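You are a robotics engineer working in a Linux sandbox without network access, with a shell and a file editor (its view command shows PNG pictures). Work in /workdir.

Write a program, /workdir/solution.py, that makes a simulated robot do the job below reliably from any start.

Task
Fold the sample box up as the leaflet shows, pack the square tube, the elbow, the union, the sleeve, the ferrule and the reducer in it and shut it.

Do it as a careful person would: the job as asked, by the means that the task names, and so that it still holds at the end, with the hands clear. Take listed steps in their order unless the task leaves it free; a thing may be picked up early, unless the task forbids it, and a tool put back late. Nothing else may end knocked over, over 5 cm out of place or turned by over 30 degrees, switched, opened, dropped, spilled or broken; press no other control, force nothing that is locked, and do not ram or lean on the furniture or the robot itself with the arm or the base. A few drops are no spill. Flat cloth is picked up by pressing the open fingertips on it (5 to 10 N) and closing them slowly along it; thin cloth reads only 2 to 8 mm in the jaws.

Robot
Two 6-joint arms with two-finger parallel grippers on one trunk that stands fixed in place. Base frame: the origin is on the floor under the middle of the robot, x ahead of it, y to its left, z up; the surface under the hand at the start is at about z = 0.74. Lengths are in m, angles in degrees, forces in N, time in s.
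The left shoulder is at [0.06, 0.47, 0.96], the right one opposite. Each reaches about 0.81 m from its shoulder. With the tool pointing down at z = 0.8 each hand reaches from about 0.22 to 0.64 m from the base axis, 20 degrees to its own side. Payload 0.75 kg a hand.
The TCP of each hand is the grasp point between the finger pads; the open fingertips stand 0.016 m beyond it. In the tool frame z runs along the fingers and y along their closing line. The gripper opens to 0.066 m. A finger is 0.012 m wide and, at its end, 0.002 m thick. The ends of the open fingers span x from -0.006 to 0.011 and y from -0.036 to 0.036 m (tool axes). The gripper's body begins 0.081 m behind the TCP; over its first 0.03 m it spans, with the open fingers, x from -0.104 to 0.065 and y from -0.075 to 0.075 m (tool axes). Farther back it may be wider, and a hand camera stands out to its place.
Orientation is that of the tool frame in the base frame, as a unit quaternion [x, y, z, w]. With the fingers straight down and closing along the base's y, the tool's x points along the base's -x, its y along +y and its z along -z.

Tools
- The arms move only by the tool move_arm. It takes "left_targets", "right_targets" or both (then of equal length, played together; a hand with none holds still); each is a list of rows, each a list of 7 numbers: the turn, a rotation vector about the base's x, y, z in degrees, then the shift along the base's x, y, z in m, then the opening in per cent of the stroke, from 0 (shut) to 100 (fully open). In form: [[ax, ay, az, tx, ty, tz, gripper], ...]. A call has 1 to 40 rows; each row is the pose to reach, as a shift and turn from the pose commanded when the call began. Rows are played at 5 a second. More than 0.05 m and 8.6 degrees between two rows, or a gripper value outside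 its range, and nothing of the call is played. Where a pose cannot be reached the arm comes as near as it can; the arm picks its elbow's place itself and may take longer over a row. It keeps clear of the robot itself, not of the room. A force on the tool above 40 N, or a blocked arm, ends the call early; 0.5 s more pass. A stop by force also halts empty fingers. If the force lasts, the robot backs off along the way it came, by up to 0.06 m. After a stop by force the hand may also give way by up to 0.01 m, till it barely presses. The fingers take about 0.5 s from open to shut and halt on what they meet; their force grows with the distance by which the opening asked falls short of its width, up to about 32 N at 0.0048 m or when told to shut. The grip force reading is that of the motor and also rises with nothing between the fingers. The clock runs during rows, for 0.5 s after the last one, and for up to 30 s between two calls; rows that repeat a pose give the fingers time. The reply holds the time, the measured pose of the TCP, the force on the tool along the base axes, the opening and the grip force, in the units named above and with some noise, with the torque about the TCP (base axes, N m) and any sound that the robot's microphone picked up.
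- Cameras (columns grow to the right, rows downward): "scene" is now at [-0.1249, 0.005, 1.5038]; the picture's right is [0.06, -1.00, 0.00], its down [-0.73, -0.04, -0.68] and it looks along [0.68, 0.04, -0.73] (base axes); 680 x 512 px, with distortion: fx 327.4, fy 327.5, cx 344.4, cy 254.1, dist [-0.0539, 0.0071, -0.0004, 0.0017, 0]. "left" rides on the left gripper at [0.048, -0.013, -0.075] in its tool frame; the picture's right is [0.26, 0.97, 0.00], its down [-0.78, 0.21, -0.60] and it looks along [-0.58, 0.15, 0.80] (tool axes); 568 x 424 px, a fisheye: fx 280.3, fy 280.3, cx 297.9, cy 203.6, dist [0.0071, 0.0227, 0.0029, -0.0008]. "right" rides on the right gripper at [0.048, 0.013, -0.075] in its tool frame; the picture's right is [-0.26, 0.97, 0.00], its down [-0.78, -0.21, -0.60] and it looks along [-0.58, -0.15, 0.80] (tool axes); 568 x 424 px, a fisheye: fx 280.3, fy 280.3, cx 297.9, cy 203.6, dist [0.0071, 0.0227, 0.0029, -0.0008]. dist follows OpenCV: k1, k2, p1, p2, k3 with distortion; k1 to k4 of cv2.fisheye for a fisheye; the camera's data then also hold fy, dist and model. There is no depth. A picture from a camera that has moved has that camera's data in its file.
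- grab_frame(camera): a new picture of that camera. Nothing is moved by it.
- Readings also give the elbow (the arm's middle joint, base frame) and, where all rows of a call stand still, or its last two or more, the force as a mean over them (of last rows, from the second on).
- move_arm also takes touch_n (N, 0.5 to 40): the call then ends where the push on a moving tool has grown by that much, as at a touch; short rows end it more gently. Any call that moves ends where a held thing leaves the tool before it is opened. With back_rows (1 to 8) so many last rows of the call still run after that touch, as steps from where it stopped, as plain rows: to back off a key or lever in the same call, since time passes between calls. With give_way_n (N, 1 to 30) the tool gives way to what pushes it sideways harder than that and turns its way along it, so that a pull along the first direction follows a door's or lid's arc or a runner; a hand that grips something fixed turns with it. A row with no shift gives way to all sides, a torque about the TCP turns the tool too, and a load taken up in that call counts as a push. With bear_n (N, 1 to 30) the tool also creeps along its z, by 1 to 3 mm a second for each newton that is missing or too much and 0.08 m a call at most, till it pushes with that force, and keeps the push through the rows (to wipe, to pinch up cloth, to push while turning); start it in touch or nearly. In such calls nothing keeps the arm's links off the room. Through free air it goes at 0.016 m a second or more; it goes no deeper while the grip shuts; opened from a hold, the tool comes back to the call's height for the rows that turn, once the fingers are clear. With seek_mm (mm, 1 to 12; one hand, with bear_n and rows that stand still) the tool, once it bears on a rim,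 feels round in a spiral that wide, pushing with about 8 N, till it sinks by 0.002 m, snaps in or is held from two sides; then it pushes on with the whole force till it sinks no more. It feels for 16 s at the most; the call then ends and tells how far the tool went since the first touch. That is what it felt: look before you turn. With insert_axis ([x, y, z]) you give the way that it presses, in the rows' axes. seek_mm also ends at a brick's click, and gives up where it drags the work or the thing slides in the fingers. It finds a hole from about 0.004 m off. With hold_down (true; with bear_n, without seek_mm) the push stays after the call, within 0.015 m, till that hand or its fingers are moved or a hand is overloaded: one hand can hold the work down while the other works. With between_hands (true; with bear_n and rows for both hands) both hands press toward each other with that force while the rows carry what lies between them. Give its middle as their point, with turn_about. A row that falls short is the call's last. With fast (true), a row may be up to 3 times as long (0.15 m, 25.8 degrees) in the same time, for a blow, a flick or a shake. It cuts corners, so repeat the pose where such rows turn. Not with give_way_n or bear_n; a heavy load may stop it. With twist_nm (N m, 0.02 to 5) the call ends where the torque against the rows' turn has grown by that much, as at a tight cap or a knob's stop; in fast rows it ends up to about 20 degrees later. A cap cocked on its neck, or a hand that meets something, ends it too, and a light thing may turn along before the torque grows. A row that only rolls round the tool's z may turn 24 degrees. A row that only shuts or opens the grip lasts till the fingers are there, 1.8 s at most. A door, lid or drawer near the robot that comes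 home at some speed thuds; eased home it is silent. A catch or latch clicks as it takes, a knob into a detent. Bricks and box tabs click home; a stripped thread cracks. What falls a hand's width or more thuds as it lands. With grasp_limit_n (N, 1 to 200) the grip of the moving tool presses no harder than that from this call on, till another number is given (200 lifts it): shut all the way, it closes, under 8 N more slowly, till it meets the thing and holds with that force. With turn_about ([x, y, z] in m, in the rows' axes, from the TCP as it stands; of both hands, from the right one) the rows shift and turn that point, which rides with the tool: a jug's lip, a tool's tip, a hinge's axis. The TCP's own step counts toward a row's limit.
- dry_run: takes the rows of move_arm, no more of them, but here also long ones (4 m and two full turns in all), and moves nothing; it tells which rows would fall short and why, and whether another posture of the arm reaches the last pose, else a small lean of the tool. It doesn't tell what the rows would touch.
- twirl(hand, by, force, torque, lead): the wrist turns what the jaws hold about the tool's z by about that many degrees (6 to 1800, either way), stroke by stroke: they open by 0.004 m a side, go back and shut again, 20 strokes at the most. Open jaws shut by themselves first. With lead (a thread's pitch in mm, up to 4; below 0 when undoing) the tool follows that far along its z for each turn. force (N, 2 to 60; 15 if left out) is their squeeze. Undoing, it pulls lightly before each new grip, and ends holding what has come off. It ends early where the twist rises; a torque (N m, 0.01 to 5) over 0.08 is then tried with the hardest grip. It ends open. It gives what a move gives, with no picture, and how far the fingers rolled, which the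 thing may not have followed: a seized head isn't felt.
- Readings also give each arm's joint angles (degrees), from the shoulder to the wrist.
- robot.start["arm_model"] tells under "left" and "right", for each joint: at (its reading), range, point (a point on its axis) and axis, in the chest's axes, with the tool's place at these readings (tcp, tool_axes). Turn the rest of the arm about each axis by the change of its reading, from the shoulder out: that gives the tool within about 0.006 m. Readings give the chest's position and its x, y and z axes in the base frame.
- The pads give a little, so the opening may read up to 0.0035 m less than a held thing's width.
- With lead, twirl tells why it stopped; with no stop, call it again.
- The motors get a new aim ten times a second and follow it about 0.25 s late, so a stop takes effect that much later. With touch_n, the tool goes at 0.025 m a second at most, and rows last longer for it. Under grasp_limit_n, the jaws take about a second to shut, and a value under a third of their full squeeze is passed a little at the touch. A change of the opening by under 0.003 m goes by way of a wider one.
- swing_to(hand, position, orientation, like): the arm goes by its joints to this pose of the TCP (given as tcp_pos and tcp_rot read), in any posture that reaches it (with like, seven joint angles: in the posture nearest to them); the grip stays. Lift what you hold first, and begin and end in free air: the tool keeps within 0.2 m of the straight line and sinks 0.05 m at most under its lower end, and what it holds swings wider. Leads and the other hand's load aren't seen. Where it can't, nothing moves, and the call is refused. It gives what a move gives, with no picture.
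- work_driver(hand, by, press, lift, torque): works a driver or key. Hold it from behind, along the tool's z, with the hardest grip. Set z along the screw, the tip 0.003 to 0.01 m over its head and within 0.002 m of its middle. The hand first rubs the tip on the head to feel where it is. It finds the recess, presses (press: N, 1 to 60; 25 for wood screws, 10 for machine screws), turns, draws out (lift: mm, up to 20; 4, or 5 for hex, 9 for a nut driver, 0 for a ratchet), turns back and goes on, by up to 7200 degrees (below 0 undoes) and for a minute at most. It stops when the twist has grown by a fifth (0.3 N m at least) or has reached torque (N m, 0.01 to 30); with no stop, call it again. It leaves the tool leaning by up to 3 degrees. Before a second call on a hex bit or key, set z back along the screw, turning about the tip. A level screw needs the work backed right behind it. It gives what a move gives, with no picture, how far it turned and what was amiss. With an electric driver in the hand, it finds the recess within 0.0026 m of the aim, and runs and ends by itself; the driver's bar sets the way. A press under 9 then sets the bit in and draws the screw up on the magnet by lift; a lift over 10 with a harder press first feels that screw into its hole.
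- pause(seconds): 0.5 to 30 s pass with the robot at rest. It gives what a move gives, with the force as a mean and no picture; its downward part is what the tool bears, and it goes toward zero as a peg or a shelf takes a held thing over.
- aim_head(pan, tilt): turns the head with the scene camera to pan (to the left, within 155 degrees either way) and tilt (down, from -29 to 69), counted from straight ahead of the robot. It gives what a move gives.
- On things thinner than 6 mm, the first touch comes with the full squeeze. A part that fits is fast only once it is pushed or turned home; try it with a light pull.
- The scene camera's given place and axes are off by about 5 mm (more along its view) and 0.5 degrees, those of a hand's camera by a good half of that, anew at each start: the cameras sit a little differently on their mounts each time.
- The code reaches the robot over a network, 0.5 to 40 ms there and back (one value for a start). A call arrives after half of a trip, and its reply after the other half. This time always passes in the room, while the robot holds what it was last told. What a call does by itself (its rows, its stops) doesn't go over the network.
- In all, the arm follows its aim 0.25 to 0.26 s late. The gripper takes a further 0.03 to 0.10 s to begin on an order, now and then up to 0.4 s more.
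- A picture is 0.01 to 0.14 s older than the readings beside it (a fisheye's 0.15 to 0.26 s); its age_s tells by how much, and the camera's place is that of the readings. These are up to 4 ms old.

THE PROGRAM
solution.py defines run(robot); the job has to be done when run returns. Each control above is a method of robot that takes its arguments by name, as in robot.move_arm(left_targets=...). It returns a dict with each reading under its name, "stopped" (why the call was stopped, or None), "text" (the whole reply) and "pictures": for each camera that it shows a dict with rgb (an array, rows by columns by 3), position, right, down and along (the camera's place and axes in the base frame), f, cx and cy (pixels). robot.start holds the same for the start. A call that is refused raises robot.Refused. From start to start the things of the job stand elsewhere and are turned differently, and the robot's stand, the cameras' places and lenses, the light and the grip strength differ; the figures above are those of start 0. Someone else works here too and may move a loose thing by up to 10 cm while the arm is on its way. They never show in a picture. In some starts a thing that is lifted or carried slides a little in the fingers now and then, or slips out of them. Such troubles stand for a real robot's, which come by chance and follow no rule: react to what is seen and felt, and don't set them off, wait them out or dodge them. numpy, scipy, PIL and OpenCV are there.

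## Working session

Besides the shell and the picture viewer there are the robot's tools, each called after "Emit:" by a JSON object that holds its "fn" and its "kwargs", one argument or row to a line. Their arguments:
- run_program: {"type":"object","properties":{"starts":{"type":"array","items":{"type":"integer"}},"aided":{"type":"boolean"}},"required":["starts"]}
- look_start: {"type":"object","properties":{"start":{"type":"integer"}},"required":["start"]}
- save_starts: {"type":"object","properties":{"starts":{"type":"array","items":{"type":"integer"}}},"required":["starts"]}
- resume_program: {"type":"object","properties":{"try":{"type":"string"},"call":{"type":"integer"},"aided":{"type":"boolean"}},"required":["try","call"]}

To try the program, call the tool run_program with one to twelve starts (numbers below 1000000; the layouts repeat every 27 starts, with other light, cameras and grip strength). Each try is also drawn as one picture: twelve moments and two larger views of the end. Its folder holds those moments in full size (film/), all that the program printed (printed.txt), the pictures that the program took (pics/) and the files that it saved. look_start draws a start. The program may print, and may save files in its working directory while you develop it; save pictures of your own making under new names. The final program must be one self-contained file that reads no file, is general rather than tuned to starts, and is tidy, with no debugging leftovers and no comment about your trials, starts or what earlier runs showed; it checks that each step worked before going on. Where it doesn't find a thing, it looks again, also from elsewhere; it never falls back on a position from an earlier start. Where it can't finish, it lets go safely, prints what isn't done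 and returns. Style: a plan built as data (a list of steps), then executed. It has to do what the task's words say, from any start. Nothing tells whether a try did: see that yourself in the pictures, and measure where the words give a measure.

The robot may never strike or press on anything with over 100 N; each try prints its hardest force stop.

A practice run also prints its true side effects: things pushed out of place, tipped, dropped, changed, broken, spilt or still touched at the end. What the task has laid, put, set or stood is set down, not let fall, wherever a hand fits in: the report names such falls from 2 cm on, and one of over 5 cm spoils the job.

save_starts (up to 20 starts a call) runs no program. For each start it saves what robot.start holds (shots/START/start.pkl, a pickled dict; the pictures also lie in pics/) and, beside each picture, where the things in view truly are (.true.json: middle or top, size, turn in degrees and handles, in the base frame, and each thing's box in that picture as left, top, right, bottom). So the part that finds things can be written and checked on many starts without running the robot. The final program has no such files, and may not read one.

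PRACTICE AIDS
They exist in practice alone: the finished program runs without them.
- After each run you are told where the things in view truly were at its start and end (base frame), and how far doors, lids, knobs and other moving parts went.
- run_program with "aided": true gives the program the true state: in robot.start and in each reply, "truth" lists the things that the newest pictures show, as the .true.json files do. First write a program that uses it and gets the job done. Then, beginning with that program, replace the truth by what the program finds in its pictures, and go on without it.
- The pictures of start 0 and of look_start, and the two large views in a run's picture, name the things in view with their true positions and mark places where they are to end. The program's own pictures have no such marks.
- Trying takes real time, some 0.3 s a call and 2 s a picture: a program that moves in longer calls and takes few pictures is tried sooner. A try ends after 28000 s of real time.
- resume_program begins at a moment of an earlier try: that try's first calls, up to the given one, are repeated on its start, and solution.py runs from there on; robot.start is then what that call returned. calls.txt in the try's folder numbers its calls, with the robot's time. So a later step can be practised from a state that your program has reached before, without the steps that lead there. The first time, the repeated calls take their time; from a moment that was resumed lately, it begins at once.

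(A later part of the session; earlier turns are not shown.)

```bash
cd /workdir && wc -l src/*.py tools/*.py && cat src/g_job.py
```

```text
   163 src/a_geom.py
   183 src/b_arm.py
   220 src/c_box.py
   139 src/d_rig.py
    52 src/e_calib.py
   192 src/f_parts.py
    68 src/f_track.py
   458 src/g_job.py
   194 src/h_pack.py
    71 src/y_plan.py
    10 src/z_run.py
    36 tools/ba.py
     6 tools/build.py
    33 tools/cam.py
   161 tools/dev.py
     8 tools/ed.py
    53 tools/flat.py
    23 tools/fric.py
    25 tools/kin.py
    25 tools/kp.py
    22 tools/lib.py
    16 tools/mont.py
    15 tools/resid.py
    39 tools/slots.py
  2212 total


# ---------------------------------------------------------------- hand poses

def springs_to(angle):
    """Where a crease comes to rest that was folded this far."""
    return 0.6 * max(angle - 15, 0)


def jaws(arm, place, closing, tilt=0.0, lean=0.0):
    """Tool axes with the jaws closing along a level direction, the hand tilted out that way and leant toward its arm."""
    ahead = np.cross(Z, closing)
    ahead = ahead * np.sign(ahead @ (place - arm.shoulder))
    return rot(np.cross(Z, closing) * np.radians(tilt)) @ leaning(bearing(ahead), lean)


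def least_lean(arm, place):
    """How far the hand has to lean to reach a place on the table with some room to spare."""
    return np.degrees(np.arcsin(np.clip((np.linalg.norm((place - arm.shoulder)[:2]) - 0.55) / 0.2, 0, 1)))


def fingertip_at(point, axes, side, gap, facing=Z):
    """The tool pose that puts one fingertip, the one toward side (None for both), on a point of a surface."""
    finger = 0 if side is None else np.sign(axes[:, 1] @ side)
    corner = TIP + X * 0.005 * np.clip(-8 * axes[:, 0] @ facing, -1, 1) + Y * finger * gap / 2
    return frame(point - axes @ corner, axes)


def raised(pose, height):
    return frame(Z * height) @ pose


class Arc:
    """Way points for the finger that turns a panel of some width about its crease, from lying flat toward out.

    The hand tilts out by the three tilts as the panel passes 10, 45 and 80 degrees.
    """

    def __init__(self, arm, hinge, out, width, lean=0.0, tilts=(6, 14, 14)):
        self.arm, self.hinge, self.out, self.width, self.lean, self.tilts = arm, hinge, out, width, lean, tilts

    def way(self, degrees, radius=None, press=0.0, turning=0.0, down=0.0):
        """The forces are toward the crease, square to the panel and downward."""
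        along = self.out * np.cos(np.radians(degrees)) + Z * np.sin(np.radians(degrees))
        behind = self.out * np.sin(np.radians(degrees)) - Z * np.cos(np.radians(degrees))
        axes = jaws(self.arm, self.hinge, self.out, np.interp(degrees, (10, 45, 80), self.tilts), np.interp(degrees, (30, 100), (0, self.lean)))
        gap = np.interp(degrees, (95, 135), (STROKE, 0.025))
        point = self.hinge + along * (radius or self.width - 0.013) + behind * CARD / 2
        return Way(fingertip_at(point, axes, self.out, gap), gap, -along * press - behind * turning - Z * down)


# ---------------------------------------------------------------- the job

class Job:
    """The folding and packing. Places on the box are given as u (away from the robot), v (toward the lid) and height."""

    def __init__(self, robot):
        self.rig = Rig(robot)
        self.box = self.table = self.flip = self.front = self.rear = None

    def at(self, u, v, z=0.0):
        return apply(self.box.pose, (self.flip * u, v, z))

    def toward(self, u, v, z=0.0):
        return self.box.pose[:3, :3] @ (self.flip * u, v, z)

    def named(self, panel, u):
        return panel if panel in PANELS else panel + "-+"[self.flip * u > 0]

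    def park(self):
        """Takes both hands out of the head camera's view of the table."""
        self.rig.play({arm: self.route(arm, frame((0.3, 0.46 * arm.sign, 1.05), leaning(0, 0)), STROKE, 0.24)
                       for arm in self.rig.arms.values()}, rest=2)

    def calibrate(self):
        """Finds the flat blank and uses it as the pattern by which arms and cameras are calibrated."""
        rig = self.rig
        for arm in rig.arms.values():
            rig.swing(arm, rig.posture(arm, frame((0.3, 0.46 * arm.sign, 1.05), leaning(0, 0))))
        rig.note(rig.robot.aim_head(pan=0, tilt=55))
        rig.scene_error = np.eye(4)
        pose = find_box(rig.look("scene"), Box(frame((0.4, 0, TABLE + CARD / 2))), range(0, 360, 3))
        if pose is None:
            raise Trouble("the flat box was not found")
        pictures = {side: [] for side in rig.arms}
        for x, y, z, yaw, lean, roll in VIEWS:
            rig.play({arm: rig.glide(arm, rig.posture(arm, frame((x, y * arm.sign + pose[1, 3] / 2, z),
                                                                 leaning(yaw * arm.sign, lean, roll * arm.sign))))
                      for arm in rig.arms.values()}, rest=2)
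            for side in rig.arms:
                pictures[side].append(rig.look(side))
        self.park()
        scene = rig.look("scene")
        again = find_box(scene, Box(pose), range(-9, 10, 3))
        if again is None or apart(pose, again)[0] > 0.008 or apart(pose, again)[1] > 4:
            raise Trouble("the flat box was moved")
        pose, counts = fit_arms(rig.arms, pictures, pose)
        seen, _, share = fit_view(scene, Box(pose), (6, 4, 3, 2, 2))
        if min(counts.values()) < 4 or share < 0.6:
            raise Trouble("the arms could not be calibrated")
        rig.scene_error, self.box = pose @ inverse(seen), Box(pose)
        scene.pose = rig.scene_error @ scene.pose
        self.table = find_table(scene)
        self.flip = 1 if pose[1, 1] > 0 else -1
        self.front, self.rear = (rig.arms[side] for side in ("right", "left")[::self.flip])

    def lifted(self, arm, pose, gap, height):
        """A tool pose raised till the hand is this high over the table and clear of the box, and leant if it is too far then."""
        hand, tops = apply(pose, hand_skin(gap)), self.box.surface() if self.box else np.zeros((1, 3))
        over = tops[:, 2] + 0.018 - hand[:, 2:] - 2 * np.maximum(cdist(hand[:, :2], tops[:, :2]) - 0.015, 0)
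        pose = raised(pose, max(over.max(), TABLE + height - hand[:, 2].min(), 0))
        for _ in range(20):
            if np.linalg.norm(pose[:3, 3] - 0.2 * pose[:3, 2] - arm.shoulder) > 0.585:
                pose = turn(np.cross(pose[:3, 3] - arm.shoulder, Z), 2, pose[:3, 3]) @ pose
        return pose

    def route(self, arm, pose, gap, height, via=()):
        """Rows that go up, across and down to a pose, with the fingertips at least this high over the table on the way."""
        rig = self.rig

        def lifted(pose, gap):
            return self.lifted(arm, pose, gap, height)

        if arm.lost:
            rig.move(arm, [Way(raised(lifted(arm.goal, arm.opening), 0.02))], 0.1)
            rig.swing(arm, arm.q)
        first, last, routes = lifted(arm.goal, arm.opening), lifted(pose, gap), []
        for aside in (0, 0.05, 0.1):
            shift = frame(Y * arm.sign * aside)
            rows = rig.trace(arm, [Way(first)] + [Way(shift @ first)] * bool(aside), 0.12)
            for stop in [*via, shift @ last]:
                across = rig.glide(arm, rig.posture(arm, lifted(stop, gap), rows[-1][0]), gap, rows[-1][0])
                rows += [(arm.solve(lifted(arm.true_pose(q), gap), q)[0], *rest) for q, *rest in across]
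            routes.append(rows + rig.trace(arm, [Way(last)] * bool(aside) + [Way(pose, gap)], 0.12, rows[-1]))
            if rig.room(arm, routes[-1]) > min(0.02, rig.room(arm, [routes[-1][0], routes[-1][-1]]) - 0.003):
                return routes[-1]
        return max(routes, key=lambda rows: rig.room(arm, rows))

    def travel(self, arm, pose, gap, height=0.09, via=()):
        """Takes a hand to a pose. The other one makes room first, unless it holds the work."""
        rig, other = self.rig, self.rig.other(arm)
        for _ in range(3):
            if not other.push.any() and rig.room(arm, [(rig.posture(arm, at), gap, 0) for at in (pose, self.lifted(arm, pose, gap, height))]) < 0.04:
                rig.play({other: self.route(other, frame(Y * other.sign * 0.08) @ other.goal, other.opening, height)}, rest=0)
        rig.play({arm: self.route(arm, pose, gap, height, via)})

    def stand_by(self, *arms, height=0.09):
        """Takes hands back to where their cameras overlook the box."""
        tracks = {}
        for arm in arms:
            other = self.rig.other(arm)
            v = -0.16 if arm is self.front else 0.2
            if other.push.any() and arm is self.rear:
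                v = max(v, apply(inverse(self.box.pose), other.goal[:3, 3])[1] + 0.17)
            place = self.at(-0.05, v, 0.15)
            pose = frame(place, leaning(bearing(self.at(0, 0) - place) - 15 * arm.sign, 5))
            tracks[arm] = self.route(arm, self.lifted(arm, pose, STROKE, height), STROKE, height)
        self.rig.play(tracks, rest=2)

    def track(self, folds=(), spans=(24, 16, 10, 6, 3, 2)):
        """Measures the box with all cameras, and looks for it all over the table if it isn't where it was."""
        pictures, folds = [self.rig.look(camera) for camera in ("scene", "left", "right")], dict(folds)
        box, share = fit_creases(pictures, self.box, folds, spans)
        pose = find_box(pictures[0], box, range(-60, 61, 3)) if share < 0.7 else None
        if pose is not None:
            box, share = max((box, share), fit_creases(pictures, Box(pose, self.box.angles), folds, spans), key=lambda fit: fit[1])
        self.seen(pictures, box, share, folds)
        if share < 0.5:
            raise Trouble("the box does not look as it should")
        self.box = box

    def release(self):
        """Ends all pressing and pinching."""
        for arm in self.rig.arms.values():
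            if not arm.lost and (arm.push.any() or arm.opening < 0.02):
                self.rig.move(arm, [Way(arm.goal), Way(arm.goal, max(arm.opening, 0.025))], rest=2)

    def press(self, arm, u, v, gap=STROKE, lean=35, force=14):
        """Holds the card down with both fingertips."""
        place = self.at(u, v, CARD / 2)
        pose = fingertip_at(place, jaws(arm, place, self.toward(1, 0), 0, lean), None, gap)
        self.travel(arm, raised(pose, 0.012), gap)
        self.rig.move(arm, [Way(pose), Way(pose, push=-Z * force)], 0.03)

    def shove(self, target, height):
        """Presses on the card with both shut hands and carries it toward a pose."""
        def touch(arm, spot, pose):
            place = apply(pose, spot)
            return fingertip_at(place, leaning(bearing(place - arm.shoulder), max(least_lean(arm, place), 10)), None, 0)

        def awkward(arm, spot):
            places = [apply(pose, spot) for pose in (self.box.pose, target)]
            return (sum(max(least_lean(arm, place) - 20, 0) / 100 + 8 * max(0.32 - place[0], 0) for place in places)
                    + abs(spot[0]) - abs(spot[1]))

        rig, flat = self.rig, self.box.angles["top"] < 20
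        spots = {arm: min((np.array([u, v, CARD / 2]) for u in np.linspace(-1, 1, 5) * (0.065 if flat else 0.03) for v in along),
                          key=lambda spot: awkward(arm, spot))
                 for arm, along in ((self.front, (-0.11, -0.15) if flat else (-0.02,)), (self.rear, (0.11, 0.17) if flat else (0.21,)))}
        distance, angle = apart(self.box.pose, target)
        count = int(max(distance / 0.01, angle / 2.5)) + 1
        rig.play({arm: self.route(arm, raised(touch(arm, spot, self.box.pose), 0.008), 0, height) for arm, spot in spots.items()})
        rig.play({arm: rig.trace(arm, [Way(touch(arm, spot, self.box.pose), push=-Z * 5)], 0.025) for arm, spot in spots.items()})
        tracks = {}
        for arm, spot in spots.items():
            drag = 2.5 * unit(apply(target, spot) - apply(self.box.pose, spot)) - Z * 5
            ways = [Way(touch(arm, spot, blend(self.box.pose, target, step / count)), push=drag) for step in range(count + 1)]
            end = ways[-1].pose
            tracks[arm] = rig.trace(arm, ways + [ways[-1], Way(end, push=-Z * 5), Way(end), Way(raised(end, 0.03))], 0.1)
        rig.play(tracks)
        self.box.pose = blend(self.box.pose, target, 0.85)

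    def square(self, x, y, inset=0.0):
        """The pose of a box that lies square, at x or as far in from the table's edge as inset, and y toward its front."""
        return frame((max(x, self.table[0, 0] + inset), y * self.front.sign, TABLE + CARD / 2)) @ turn(Z, 90 - 90 * self.flip)

    def slide(self, x, y, inset=0.0, v=0.0):
        """Slides the box into place. It has to be truest at v."""
        target = self.square(x, y, inset)
        for attempt in range(10):
            distance, angle = apart(self.box.pose, target)
            if abs(self.at(0, v)[0] - target[0, 3]) < 0.007 and distance < 0.014 and angle < 3.5:
                return self.stand_by(self.front, self.rear) if attempt else None
            self.shove(blend(self.box.pose, target, min(1.15, 0.09 / distance, 18 / angle)), 0.01 if attempt else 0.09)
            self.track(spans=(40, 28, 18, 10, 6, 3, 2))
        raise Trouble("the box could not be slid into place")

    def lift_edge(self, arc, last=60):
        """Gets a flat panel off the table by pushing against its edge with the inside of a finger, and rising.

        A finger that slips still leaves the edge a little open, where its pad takes it better the next time.
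        """
        rig, arm, pin = self.rig, arc.arm, self.rig.other(arc.arm)

        def beyond(ways, speed=0.01, rest=1):
            rig.move(arm, ways, speed, rest)
            return (arm.goal - arm.pose)[:3, 3] @ arc.out

        self.travel(arm, raised(arc.way(0, arc.width + 0.008).pose, 0.008), STROKE)
        for force in (4.5, 4.5, 5.5, 4, 5, 6, 4, 5):
            edge, pinned = arc.width, pin.pose
            rig.move(arm, [arc.way(0, edge + 0.008, down=5)], 0.03)
            for _ in range(2):
                edge -= beyond([arc.way(0, edge, force + 1.5, down=5)], rest=2)
            held = (edge > arc.width - 0.018
                    and beyond([arc.way(0, edge, force + 0.5, down=2.5), arc.way(0, edge, force), arc.way(2, edge, force)]) < 0.004
                    and beyond([arc.way(10, edge, force + 1, 1)]) < 0.005
                    and beyond([arc.way(20, edge, 5, 2), arc.way(30, edge - 0.001, 4, 2)], 0.025) < 0.005)
            self.lifts.append(f"{edge * 1000:.0f}" + "+" * bool(held))
            arc.hinge = arc.hinge + arc.out * ((pin.pose - pinned)[:3, 3] @ arc.out)
            if held:
                return rig.move(arm, [arc.way(a, edge - 0.001, 3, 2) for a in range(45, last + 1, 15)]
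                                + [arc.way(a, edge + 0.014) for a in range(last - 15, last // 3, -15)], 0.04, rest=0)
            rig.move(arm, [Way(raised(arm.pose, 0.008)), Way(raised(arc.way(0, arc.width + 0.008).pose, 0.012))], 0.04, rest=0)
        raise Trouble("an edge could not be lifted off the table")

    def fold_over(self, arc, now, angle, force):
        """Folds a panel from the angle that it has now so far over that it springs back to the one that it needs."""
        first = np.clip(now - 25, 4, 50)
        if now < 15:
            self.lift_edge(arc)
        elif apart(arc.arm.goal, arc.way(first).pose)[0] > 0.07:
            self.travel(arc.arm, arc.way(first, arc.width + 0.01).pose, STROKE)
        ways = [arc.way(first + more, arc.width - less) for more, less in ((0, -0.01), (4, 0.005), (21, 0.01))]
        ways += [arc.way(a, turning=2) for a in np.linspace(first + 41, angle, 10)]
        self.rig.move(arc.arm, ways + [arc.way(angle, down=force)], 0.035, rest=2)
        self.rig.move(arc.arm, [arc.way(a) for a in np.linspace(angle, springs_to(angle) - 20, 6)], 0.06)
        self.stand_by(arc.arm)
        self.stand_by(self.rig.other(arc.arm))

    def fold_side(self, u):
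        self.press(self.rear, -0.025 * u, 0.0, 0.045, 38, 18)
        arc = Arc(self.front, self.at(0.101 * u, -0.052), self.toward(u, 0), 0.0543, 20)
        self.fold_over(arc, self.box.angles[self.named("side", u)], 166, 13)

    def hold_side(self, arm, u, v):
        """Pinches a side wall from above and holds it just short of upright."""
        place = self.at(0.1035 * u, v, 0.034)
        pose = fingertip_at(place, jaws(arm, place, self.toward(u, 0), 4, 38), None, 0)
        self.travel(arm, pose, 0.034)
        self.rig.move(arm, [Way(pose, 0.008), Way(pose, 0), Way(pose, 0, -Z * 2)], rest=3)

    def fold_ear(self, u, v):
        """Sweeps an ear round with one finger and creases it against its side wall between both."""
        arm, other = (self.front, self.rear) if v < 0 else (self.rear, self.front)
        name = self.named("front ear" if v < 0 else "back ear", u)
        self.hold_side(other, u, 0.055 if v < 0 else -0.036)
        tilt = np.clip(least_lean(arm, self.at(0.135 * u, 0.1 * v)) - 10, 0, 10)
        axes, height, wall = jaws(arm, self.at(0, 0), self.toward(1, 0), -tilt, 27), 0.027, 0.103

        def way(degrees):
            cos, sin = np.cos(np.radians(degrees)), np.sin(np.radians(degrees))
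            clear = np.interp(degrees, (0, 90, 130), (0.014, 0.004, 0.002))
            across = wall - 0.034 * sin + clear * cos
            gap = max(wall + 0.01 - across, 0.006)
            return Way(fingertip_at(self.at(u * across, v * (0.0722 + 0.034 * cos + clear * sin), height), axes, self.toward(-u, 0), gap), gap)

        first = min(self.box.angles[name], 60) - 22
        self.travel(arm, way(first).pose, way(first).gap)
        squeeze = fingertip_at(self.at(u * (wall + CARD / 2), v * 0.044, height), axes, self.toward(u, 0), 0.008)
        self.rig.move(arm, [way(a) for a in np.linspace(first, 150, 11)[1:]] + [Way(squeeze, 0.008)], 0.05, rest=3)
        self.rig.move(arm, [way(a) for a in (150, 125, 100, 75)], 0.06)
        self.release()
        self.stand_by(arm, other)

    def crease_inner(self):
        self.press(self.rear, 0, 0.045, 0.02, 42, 18)
        arc = Arc(self.front, self.at(0, -0.131), self.toward(0, -1), 0.054, 0, (6, -16, -20))
        if self.box.angles["top"] < 30:
            self.lift_edge(arc, 90)
        self.fold_over(Arc(arc.arm, arc.hinge, arc.out, arc.width), 45, 174, 6)

    def roll_front(self):
        """Stands the front wall up with one finger, while the other rolls the inner wall over the ears till it clicks."""
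        self.press(self.rear, 0, 0.045, 0.02, 42, 18)
        self.track()
        self.rig.clicks = 0
        arm, out, u = self.front, self.toward(0, -1), 0.03
        arc = Arc(arm, self.at(u, -0.0746), out, 0.055)

        def grip(degrees):
            corner = self.at(u, -0.0746 - 0.0542 * np.cos(np.radians(degrees)), 0.0542 * np.sin(np.radians(degrees)))
            axes = jaws(arm, corner, out, -degrees / 6)
            return fingertip_at(corner - 0.03 * axes[:, 2], axes, None, 0)

        def span(outer, inner, inward, down=0.0):
            """Puts the fingertips on two places, each given as distance inside the wall's crease and height."""
            across = np.subtract(inner, outer)
            axes, gap = jaws(arm, arc.hinge, out, np.degrees(np.arctan2(across[1], across[0]))), np.linalg.norm(across)
            return Way(fingertip_at(self.at(u, outer[0] - 0.0746, outer[1]), axes, out, gap), gap, -out * inward - Z * down)

        self.travel(arm, grip(0), 0.04)
        self.rig.move(arm, [Way(grip(0), 0.008), Way(grip(0), 0)], rest=3)
        self.rig.move(arm, [Way(grip(a), 0, Z * 2) for a in (15, 30, 45)] + [Way(grip(25), 0)], 0.04)
        self.rig.move(arm, [Way(arm.goal, STROKE), arc.way(5, 0.08), arc.way(8, 0.056)], 0.05)
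        self.rig.move(arm, [arc.way(a, r, 0, 2) for a, r in ((25, 0.052), (45, 0.048), (60, 0.042))], 0.03)
        ways = [span(outer, np.add(outer, gap * 0.707), 2) for outer, gap in (((-0.016, 0.04), STROKE), ((-0.006, 0.042), STROKE), ((-0.003, 0.042), STROKE), ((-0.003, 0.042), 0.053))]
        for share in np.linspace(0, 1, 9):
            down, radius = np.radians(-10 + 95 * share), 0.036 - 0.003 * share
            ways.append(span((-0.003 + 0.002 * share, max(0.041 - 0.028 * share, 0.021)),
                             (0.002 + 0.003 * share + radius * np.cos(down), 0.055 - radius * np.sin(down)), 2 - 2 * share, 2 * np.cos(down)))
        self.rig.steer(arm, ways)
        self.seat_tabs(u)
        self.stand_by(arm, self.rear)

    def seat_tabs(self, u):
        """Squeezes the double wall and rocks the jaws, till the inner wall's tabs drop into their slots.

        Rocking outward lifts tabs that drag on the floor, rocking inward draws them down.
        """
        rig, arm, out = self.rig, self.front, self.toward(0, -1)

        def pinch(tilt, width, gap):
            place = self.at(u, -0.0754 + width / 2, 0.016)
            return Way(fingertip_at(place, jaws(arm, place, out, tilt), None, 0), gap)

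        width = arm.gap
        for _ in range(7):
            first, last = (-6, 10) if width > 0.009 else (4, -9)
            rig.move(arm, [pinch(first, width, width + 0.007)])
            rig.move(arm, [pinch(first, width, 0)], rest=2)
            rig.move(arm, [pinch(last, 0.006, 0)], 0.04)
            width = arm.gap
            self.say(f"w{width * 1000:.1f}")
            rig.move(arm, [pinch(last, width, width + 0.007)])
            if rig.clicks >= 2:
                break
        rig.move(arm, [pinch(3, width, 0.04)])
        self.say(f"clicks {self.rig.clicks}")

    def fold_wing(self, u):
        self.press(self.front, -0.015 * u - 0.005, 0.175, 0.045, 38, 18)
        arc = Arc(self.rear, self.at(0.0975 * u, 0.228), self.toward(u, 0), 0.0465, 25)
        self.fold_over(arc, self.box.angles[self.named("wing", u)], 174, 5)

    def fold_flap(self):
        self.press(self.front, 0, 0.175, 0.02, 38, 18)
        self.fold_over(Arc(self.rear, self.at(0.0, 0.2705), self.toward(0, 1), 0.0465, 0, (6, 14, 32)), self.box.angles["flap"], 112, 0)

    def on_lid(self, panel, distance, back, lid, flap=0.0):
        """A point on the outside of the lid or its flap, and the way that it faces, with their creases at these angles."""
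        pose = self.box.changed({"back": back, "lid": lid, "flap": flap}).frames()[panel]
        return apply(pose, PANELS[panel][1] + Y * distance - Z * CARD / 2), -pose[:3, 2]

    def rear_finger(self, point, tilt, gap, push=(0, 0, 0)):
        """The way point that puts the rear hand's leading finger on a point, with the other one behind and below it."""
        return Way(fingertip_at(point, jaws(self.rear, point, self.toward(0, 1), tilt), self.toward(0, -1), gap), gap, push)

    def under_lid(self, degrees):
        """The way point from which the rear hand holds the lid's end up at this angle, on the back of its finger."""
        tilt = np.interp(degrees, (30, 75), (35, 45))
        slope = np.radians(max(degrees, 113 - tilt))
        end = self.on_lid("lid", 0.142, min(degrees, 90), max(degrees - 90, 0))[0]
        return self.rear_finger(end - 0.022 * self.toward(0, np.cos(slope), np.sin(slope)), tilt, 0)

    def swing_lid(self, last):
        """Gets the rear hand under the lid's end and pushes it up to an angle."""
        first = np.clip(self.box.angles["back"] + self.box.angles["lid"] - 10, 11, last)
        self.travel(self.rear, frame(self.toward(0, 0.045)) @ self.under_lid(first).pose, 0)
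        self.rig.move(self.rear, [self.under_lid(a) for a in np.linspace(first, last, 14)], 0.09)

    def lift_lid(self):
        """Carries the flat lid off the table by its flap."""
        def pinch(back, tilt, gap, pull=0.0):
            point = self.on_lid("flap", 0.024, back, back / 6, 90 - tilt - back * 7 / 6)[0]
            return Way(fingertip_at(point, jaws(self.rear, point, self.toward(0, 1), tilt), None, 0), gap, pull * unit(point - self.at(0, 0.0746)))

        self.travel(self.rear, pinch(0, 22, 0).pose, STROKE)
        self.rig.move(self.rear, [pinch(0, 22, 0.008), pinch(0, 22, 0)], rest=3)
        self.rig.move(self.rear, [pinch(a, 22 - a / 2, 0, 2) for a in np.linspace(0, 60, 8)], 0.06)
        self.rig.move(self.rear, [pinch(a, 22 - a, 0) for a in np.linspace(50, 20, 4)] + [pinch(20, 2, STROKE)], 0.08)
        self.box.angles["back"] = 19

    def raise_back(self):
        """Stands the back wall up, while the front hand holds the tray by its front wall."""
        place = self.at(0.03, -0.0724, 0.024)
        hold = fingertip_at(place, jaws(self.front, place, self.toward(0, -1), 4), None, 0)
        self.travel(self.front, hold, 0.04)
        self.rig.move(self.front, [Way(hold, 0.012), Way(hold, 0), Way(hold, 0, -Z * 2)], rest=3)
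        if self.box.angles["back"] < 12:
            self.lift_lid()
        self.swing_lid(112)
        self.rig.move(self.rear, [self.under_lid(a) for a in np.linspace(112, 28, 8)] + [Way(frame(self.toward(0, 0.045)) @ self.under_lid(28).pose)], 0.12)
        self.box.angles |= {"back": 32, "lid": 6}
        self.release()
        self.stand_by(self.front, self.rear)

    def shut_lid(self):
        """The rear hand brings the lid down and backs the box; the front one first stops it and then bends the flap in."""
        rig, front, rear, flap = self.rig, self.front, self.rear, self.box.angles["flap"]

        def span(lid, distance=0.055, back=0.0, down=0.0):
            point = self.on_lid("lid", distance, 90, lid)[0]
            across = (self.at(0, 0.076) - point) @ self.toward(0, 1)
            return self.rear_finger(point, np.degrees(np.arccos(np.clip(across / 0.062, 0.707, 1))), 0.062, self.toward(0, -back, -down))

        def both_tips(point, facing, off=0.0, force=0.0):
            return Way(fingertip_at(point + facing * off, jaws(front, point, self.toward(1, 0), 0, 45), None, 0.05, facing), 0.05, -facing * force)

        def bend(lid, degrees, distance, off=0.0, force=0.0):
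            return both_tips(*self.on_lid("flap", distance, 90, lid, degrees), off, force)

        wall = self.at(0, -0.0754, 0.035), self.toward(0, -1)
        self.travel(front, both_tips(*wall, 0.035).pose, 0.05)
        rig.move(front, [both_tips(*wall, 0.001)], 0.05)
        self.swing_lid(100)
        rig.move(rear, [span(a, s) for a, s in ((18, 0.11), (26, 0.085), (34, 0.06), (42, 0.055), (50, 0.055), (56, 0.055))], 0.06)
        rig.move(front, [both_tips(*wall, 0.06), Way(frame(self.toward(0, -0.03)) @ bend(56, flap, 0.036, 0.025).pose), bend(56, flap, 0.036, 0.012)], 0.1)
        rig.play({front: rig.trace(front, [bend(56, a, 0.036, force=2) for a in np.linspace(flap, 120, 7)], 0.05),
                  rear: rig.trace(rear, [span(56), span(56, back=1), span(56, back=2)], 0.05)})
        rig.play({front: rig.trace(front, [bend(a, 120, r, force=2) for a, r in zip(np.linspace(58, 78, 8), np.linspace(0.036, 0.014, 8))], 0.08),
                  rear: rig.trace(rear, [span(a, back=2, down=2) for a in np.linspace(58, 78, 8)], 0.08)})
        rig.move(front, [Way(frame(self.toward(0, -0.03, 0.005)) @ front.goal), Way(frame(self.toward(0, -0.03, 0.04)) @ front.goal),
                         both_tips(*self.on_lid("lid", 0.125, 90, 78), 0.015)], 0.08)
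        rig.play({front: rig.trace(front, [both_tips(*self.on_lid("lid", 0.125, 90, a), force=f) for a, f in ((78, 0), (84, 2), (90, 3), (90, 5))], 0.04),
                  rear: rig.trace(rear, [span(a) for a in (78, 78, 78, 84, 90)], 0.04)}, rest=3)
        rig.play({arm: rig.trace(arm, [Way(arm.goal), Way(frame(self.toward(0, 0.008 * (arm is rear), 0.03)) @ arm.goal)], 0.03) for arm in (front, rear)})
        self.stand_by(front, rear)
```

```bash
cd /workdir && ls runs | tail -20 && cat exp/e12.py && cat tools/dev.py
```

```text
049_start19
049_start21
049_start5
050_start12
051_start12
052_start12
053_start12
054_start12
055_start12
056_start12
057_start12
058_start10
058_start12
058_start5
059_start12
060_start5
061_start0
061_start19
061_start2
061_start7

def run(robot):
    spy=Spy(robot); job=Packer(spy); watch(job.rig)
    if not go(job,0,9,tries=2): return
    undo=stepwise(job,2)
    if not go(job,9,11,tries=1): return
    undo(); go(job,11,tries=2)

# ---- development helpers
import pickle, os, sys, time
from PIL import Image, ImageDraw
np.set_printoptions(precision=1, suppress=True, linewidth=200)
class Spy:
    def __init__(s, robot):
        s.r = robot; s.start = robot.start; s.Refused = robot.Refused; s.n = 0; s.truth = {}; s.log = []; s.pics = []; s.t = 0
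    def __getattr__(s, name):
        if name.startswith('__'): raise AttributeError(name)
        def call(**k):
            s.n += 1
            r = getattr(s.r, name)(**k)
            s.t = r.get('time', s.t)
            for t in r.get('truth', []) or []: s.truth[t['name'].replace('sample box ', '')] = dict(t, call=s.n)
            known = ('stops so far','time','left_','right_','chest','head pan','left joints allow','right joints allow')
            extra = [l for l in r['text'].splitlines() if not l.startswith(known)] if name != 'grab_frame' else []
            new={k:v for k,v in r.items() if k not in s.start and 'joints allow' not in k and 'stop' not in k and k not in ('truth','left_mean force','right_mean force','pictures','heard','taken')}
            if new: print('   new',s.n,str(new)[:200])
            if extra or r['stopped']: print(f'  [{s.n} {name}]', ' '.join(extra).replace('; the commanded pose is now the measured one','').replace('(the readings are from after the stop)','')[:200])
            s.log.append((s.n, name, k, {a: b for a, b in r.items() if a not in ('pictures', 'text')}))
            return r
        return call
    def tr(s):
        b = s.truth.get('sample box', {})
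        return f"box {b.get('centre')} {b.get('yaw')} t{b.get('tilt')} " + ' '.join(f"{n}={t['now']:.0f}" for n, t in sorted(s.truth.items()) if 'now' in t and t['call'] >= s.n - 3 and abs(t['now']) > .5)
def save(name, obj, spy):
    rig = obj if isinstance(obj, Rig) else obj.rig
    r = rig.robot; rig.robot = None
    def plain(o, top=False):
        if isinstance(o, np.ndarray): return o
        if isinstance(o, Arm) and not top: return ('__arm__', o.side)
        if isinstance(o, Rig): return ('__obj__', 'Rig', {k: {s: plain(a, True) for s, a in v.items()} if k == 'arms' else plain(v) for k, v in o.__dict__.items()})
        if type(o).__module__ == Rig.__module__ and not callable(o): return ('__obj__', type(o).__name__, {k: plain(v) for k, v in o.__dict__.items()})
        if isinstance(o, dict): return {k: plain(v) for k, v in o.items()}
        if isinstance(o, list): return [plain(v) for v in o]
        return o
    pickle.dump((plain(obj), spy.n), open(f'{name}.pkl', 'wb')); rig.robot = r
def load(path, spy=None):
    def back(o):
        if isinstance(o, tuple) and len(o) == 3 and isinstance(o[0], str) and o[0] == '__obj__':
            x = object.__new__(globals()[{'Job':'Packer'}.get(o[1],o[1])]); x.__dict__.update({k: back(v) for k, v in o[2].items()}); return x
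        if isinstance(o, dict): return {k: back(v) for k, v in o.items()}
        if isinstance(o, list): return [back(v) for v in o]
        return o
    o, n = pickle.load(open(path, 'rb')); o = back(o)
    (o if isinstance(o, Rig) else o.rig).robot = spy
    for k, v in o.__dict__.items():
        if isinstance(v, tuple) and len(v) == 2 and isinstance(v[0], str) and v[0] == '__arm__': o.__dict__[k] = o.rig.arms[v[1]]
    if spy: spy.n = n
    (o if isinstance(o, Rig) else o.rig).__dict__.setdefault('clicks',0)
    for a in (o if isinstance(o, Rig) else o.rig).arms.values(): a.__dict__.setdefault('lost',False); a.__dict__.setdefault('aim',a.q)
    if spy and os.path.basename(os.getcwd())!='workdir':
        rig=o if isinstance(o, Rig) else o.rig
        for a in rig.arms.values(): rig.command(a,a.order,a.q)
    return o
def overlay(pic, box, name, crop=None, scale=2):
    im = Image.fromarray(pic.rgb).resize((pic.rgb.shape[1] * scale, pic.rgb.shape[0] * scale), Image.BICUBIC); d = ImageDraw.Draw(im)
    if box is not None:
        m = match_edges(pic, box, 2); fr = np.array(list(box.frames().values()))[m[0]]
        for u, v in (pic.project(np.einsum('nij,nj->ni', fr[:, :3, :3], m[1]) + fr[:, :3, 3]) + .5) * scale - .5: d.ellipse([u - .7, v - .7, u + .7, v + .7], fill=(0, 255, 255))
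    if pic.fisheye: im = im.rotate(180)
    elif box is not None:
        u, v = pic.project(apply(box.pose, [0, .04, .03])) * scale; im = im.crop((u - 150 * scale, v - 112 * scale, u + 150 * scale, v + 112 * scale))
    im.save(name)
def watch(rig):
    from scipy.spatial import cKDTree
    play=Rig.play
    def checked(self,tracks,rest=1,**k):
        for a,rows in tracks.items():
            o=[b for b in self.arms.values() if b is not a][0]; w=[]
            q=np.degrees([r[0]+a.offsets for r in rows])
            P=[apply(a.true_pose(r[0]),hand_points(r[1])) for r in rows]
            if np.abs(q[:,4]).min()<10 or q[:,4].min()<0: w.append(f'q5 {q[:,4].min():.0f}..{q[:,4].max():.0f} q4 {q[:,3].min():.0f}..{q[:,3].max():.0f}')
            if o not in tracks:
                d=self.room(a,rows)
                if d<.012: w.append(f'hands {d:.3f}')
            P=np.vstack(P); d=np.hypot(np.maximum(P[:,0]-.17,0),np.maximum(P[:,2]-.83,0)).min()
            if d<.017: w.append(f'plate {d:.3f}')
            if w and not QUIET: print('   !',self.robot.n+1,a.side,w,[f.name for f in __import__('traceback').extract_stack()[-4:-1]])
        return play(self,tracks,rest,**k)
    Rig.play=checked
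def short(n): return n.replace('right ','R').replace('left ','L').replace(' wall','').replace('wall ','').replace('lid ','').replace('front ear','fe').replace('back ear','be')
def mine(n): return short({'+':'right ','-':'left '}.get(n[-1],'')+n.rstrip('+-'))
def report(job,tag):
    spy=job.rig.robot; b=spy.truth.get('sample box',{}); T=job.box.pose
    tr={short(n):t['now'] for n,t in spy.truth.items() if 'now' in t and t['call']>=spy.n-2}
    s=' '.join(f"{mine(n)} {a:.0f}/{tr[mine(n)]:.0f}" if mine(n) in tr else f"{mine(n)} {a:.0f}" for n,a in job.box.angles.items() if (abs(a)>3 or abs(tr.get(mine(n),0))>3) and (mine(n) not in MUTE or abs(a-tr.get(mine(n),a))>6))
    print(f"{spy.n} {tag}: box {T[0,3]*1000:.0f} {T[1,3]*1000:.0f} {bearing(T[:3,0]):.1f}"+(f" / {b['centre'][0]*1000:.0f} {b['centre'][1]*1000:.0f} {b['yaw']:.0f} t{b['tilt']}" if b else '')+' | '+s)
MUTE=set(); LEAST=[3]
def probe(job,tag,cams=('scene','left','right')):
    for c in cams: job.rig.look(c)
    spy=job.rig.robot; b=spy.truth.get('sample box',{})
    print(f"{spy.n} ~{tag}",*[round(c*1000) for c in b.get('centre',[])[:2]],b.get('yaw'),f"t{b.get('tilt')}",' '.join(f"{short(n)} {t['now']:.{int(LEAST[0]<1)}f}" for n,t in spy.truth.items() if 'now' in t and t['call']>spy.n-len(cams) and abs(t["now"])>LEAST[0] and short(n) not in MUTE),*[f"{a.side[0]} d{((a.pose-a.goal)[:3,3]*1000).round().astype(int).tolist()} F{a.force.round().astype(int).tolist()} g{a.gap*1000:.0f}" for a in job.rig.arms.values() if a.side[0] not in MUTE])
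Job.probe=probe
LOG=[]; QUIET=[1]
def say(job,s): LOG.append(s)
Job.say=say; Job.lifts=LOG
def seen(job,pics,box,share,folds):
    spy=job.rig.robot; tr={short(n):t['now'] for n,t in spy.truth.items() if 'now' in t and t['call']>spy.n-3}
    V=(dict(n=spy.n,pics=[pack_pic(p) for p in pics],guess=(job.box.pose,dict(job.box.angles)),fit=(box.pose,dict(box.angles)),truth={n:tr[mine(n)] for n in box.angles if mine(n) in tr},folds=folds,box=spy.truth.get('sample box'),hands=[(a.pose,a.gap) for a in job.rig.arms.values()]))
    pickle.dump(V,open(f'view{spy.n:03d}.pkl','wb'))
    b=spy.truth.get('sample box'); T=box.pose; s=f'[{spy.n} {share:.2f}'
    if b and b['call']>spy.n-3:
        e=np.hypot(*(T[:2,3]-b['centre'][:2]))*1000; a=wrap(bearing(T[:3,0])-b['yaw'])
        if e>9 or abs(a)>2.5 or b['tilt']>1: s+=f' ERR {e:.0f}mm {a:.0f}deg t{b["tilt"]}'
    m=apart(T,job.box.pose)
    if m[0]>.015 or m[1]>5: s+=f' moved {m[0]*1000:.0f} {m[1]:.0f}'
    for n,a in box.angles.items():
        t=V['truth'].get(n)
        if n in folds or (t is not None and (abs(t-a)>7 and n not in ('top','inner') or abs(t-LAST.get(n,0))>8)): s+=f' {mine(n)} {a:.0f}'+(f'/{t:.0f}' if t is not None else '')
    LAST.update(V['truth']); LOG.append(s+']')
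LAST={}
Job.seen=seen
def perr(job,n,pose):
    t=job.rig.robot.truth.get(n)
    if not t: return ''
    d=true_pose(n,t); per=KINDS[n].period; e=np.hypot(*(d-pose)[:2,3])*1000; a=(bearing((inverse(d)@pose)[:3,0])+per/2)%per-per/2 if per else 0
    return f'e{e:.0f}'+(f'/{a:.0f}' if abs(a)>6 else '')+(f' tilt{t["tilt"]:.0f}' if t['tilt']>8 else '')+(' old' if job.rig.robot.n-t['call']>3 else '')
def surveyed(job,sights):
    f=best_sights(sights); LOG.append(f'<{job.rig.robot.n} '+' '.join(f"{n[:3]} {max([s for s,p,m in sights if m==n and (n not in f or p is f[n])]+[0]):.2f} "+(perr(job,n,f[n]) if n in f else 'MISS') for n in KINDS)+'>')
def sighted(job,n,pic,score,pose,before):
    spy=job.rig.robot; pickle.dump(dict(pic=pack_pic(pic),name=n,pose=pose,before=before,truth=dict(spy.truth),box=(job.box.pose,job.box.angles)),open(f'part{spy.n:03d}.pkl','wb'))
    LOG.append(f'({spy.n} {n[:3]} {score:.2f} d{apart(pose,before)[0]*1000:.0f} {perr(job,n,pose)})')
Job.surveyed=surveyed; Job.sighted=sighted
ATTEMPT=Step.attempt
def go(job,first=0,last=None,tries=4):
    global TRIES; TRIES=tries
    spy=job.rig.robot; att=ATTEMPT
    def attempt(step,job,again):
        try: att(step,job,again)
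        finally: print(PLAN.index(step) if step in PLAN else '',spy.n,' '.join(LOG)); LOG.clear()
    Step.attempt=attempt
    for i in range(first,len(PLAN) if last is None else last):
        if not carry_out(job,PLAN[i]): print('NOT DONE',PLAN[i].title); return False
        save(f's{i}_{spy.n}',job,spy)
    print('DONE t',spy.t); return True

def joints(job,a):
    g=a.solve(a.goal,a.q)[0]; c=a.invert(a.order,a.q)[0]
    print('     q',np.degrees(a.q).round().astype(int).tolist(),'q-goal',np.degrees(a.q-g).round(1).tolist(),'q-cmd',np.degrees(a.q-c).round(1).tolist(),'way',a.way.astype(int).tolist())

def pack_pic(p): return dict(png=cv2.imencode('.png',np.ascontiguousarray(p.rgb))[1].tobytes(),pose=p.pose,focal=p.focal,centre=p.centre,dist=p.dist,fisheye=p.fisheye)

def true_pose(n,t):
    c=np.array(t['centre']); P=frame((c[0],c[1],TABLE))@turn(Z,t['yaw'])
    if n=='elbow': P=P@turn(Z,45)@frame((0,-.0105,0))
    return P
def part_report(job,n):
    t=job.rig.robot.truth[n]; d=inverse(job.parts[n])@true_pose(n,t)
    print('   ',n,'planned',(apply(inverse(job.box.pose),job.parts[n][:3,3])[:2]*1000).round(),round(bearing(job.parts[n][:3,0])),'true-planned',(true_pose(n,t)-job.parts[n])[:2,3]*1000,round(bearing(d[:3,0])) if KINDS[n].period else '','z',t['centre'][2],'tilt',t['tilt'],'age',job.rig.robot.n-t['call'])
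def stepwise(job,every=1,names=('front wall','wall top','inner wall'),cam=None):
    mv=Rig.move; last=['']
    def move(rig,arm,ways,speed=.06,rest=1):
        for i in range(0,len(ways),every):
            mv(rig,arm,ways[i:i+every],speed,rest)
            rig.look(cam or arm.side); t=rig.robot.truth; sg=np.sign(arm.pose[:3,1]@job.toward(0,-1))
            tips=[(apply(inverse(job.box.pose),apply(arm.pose,TIP+Y*s*sg*arm.gap/2))[1:]*1000).round().astype(int).tolist() for s in (1,-1)]
            print(rig.robot.n,*tips,'d',(job.box.pose[:3,:3].T@(arm.pose-arm.goal)[:3,3]*1000)[1:].round().astype(int).tolist(),*[f"{short(n)[0]}{t[n]['now']:.0f}" for n in names if n in t and t[n]['call']==rig.robot.n],'c'*rig.clicks,file=open('steps.txt','a'))
    Rig.move=move
    return lambda: setattr(Rig,'move',mv)
```

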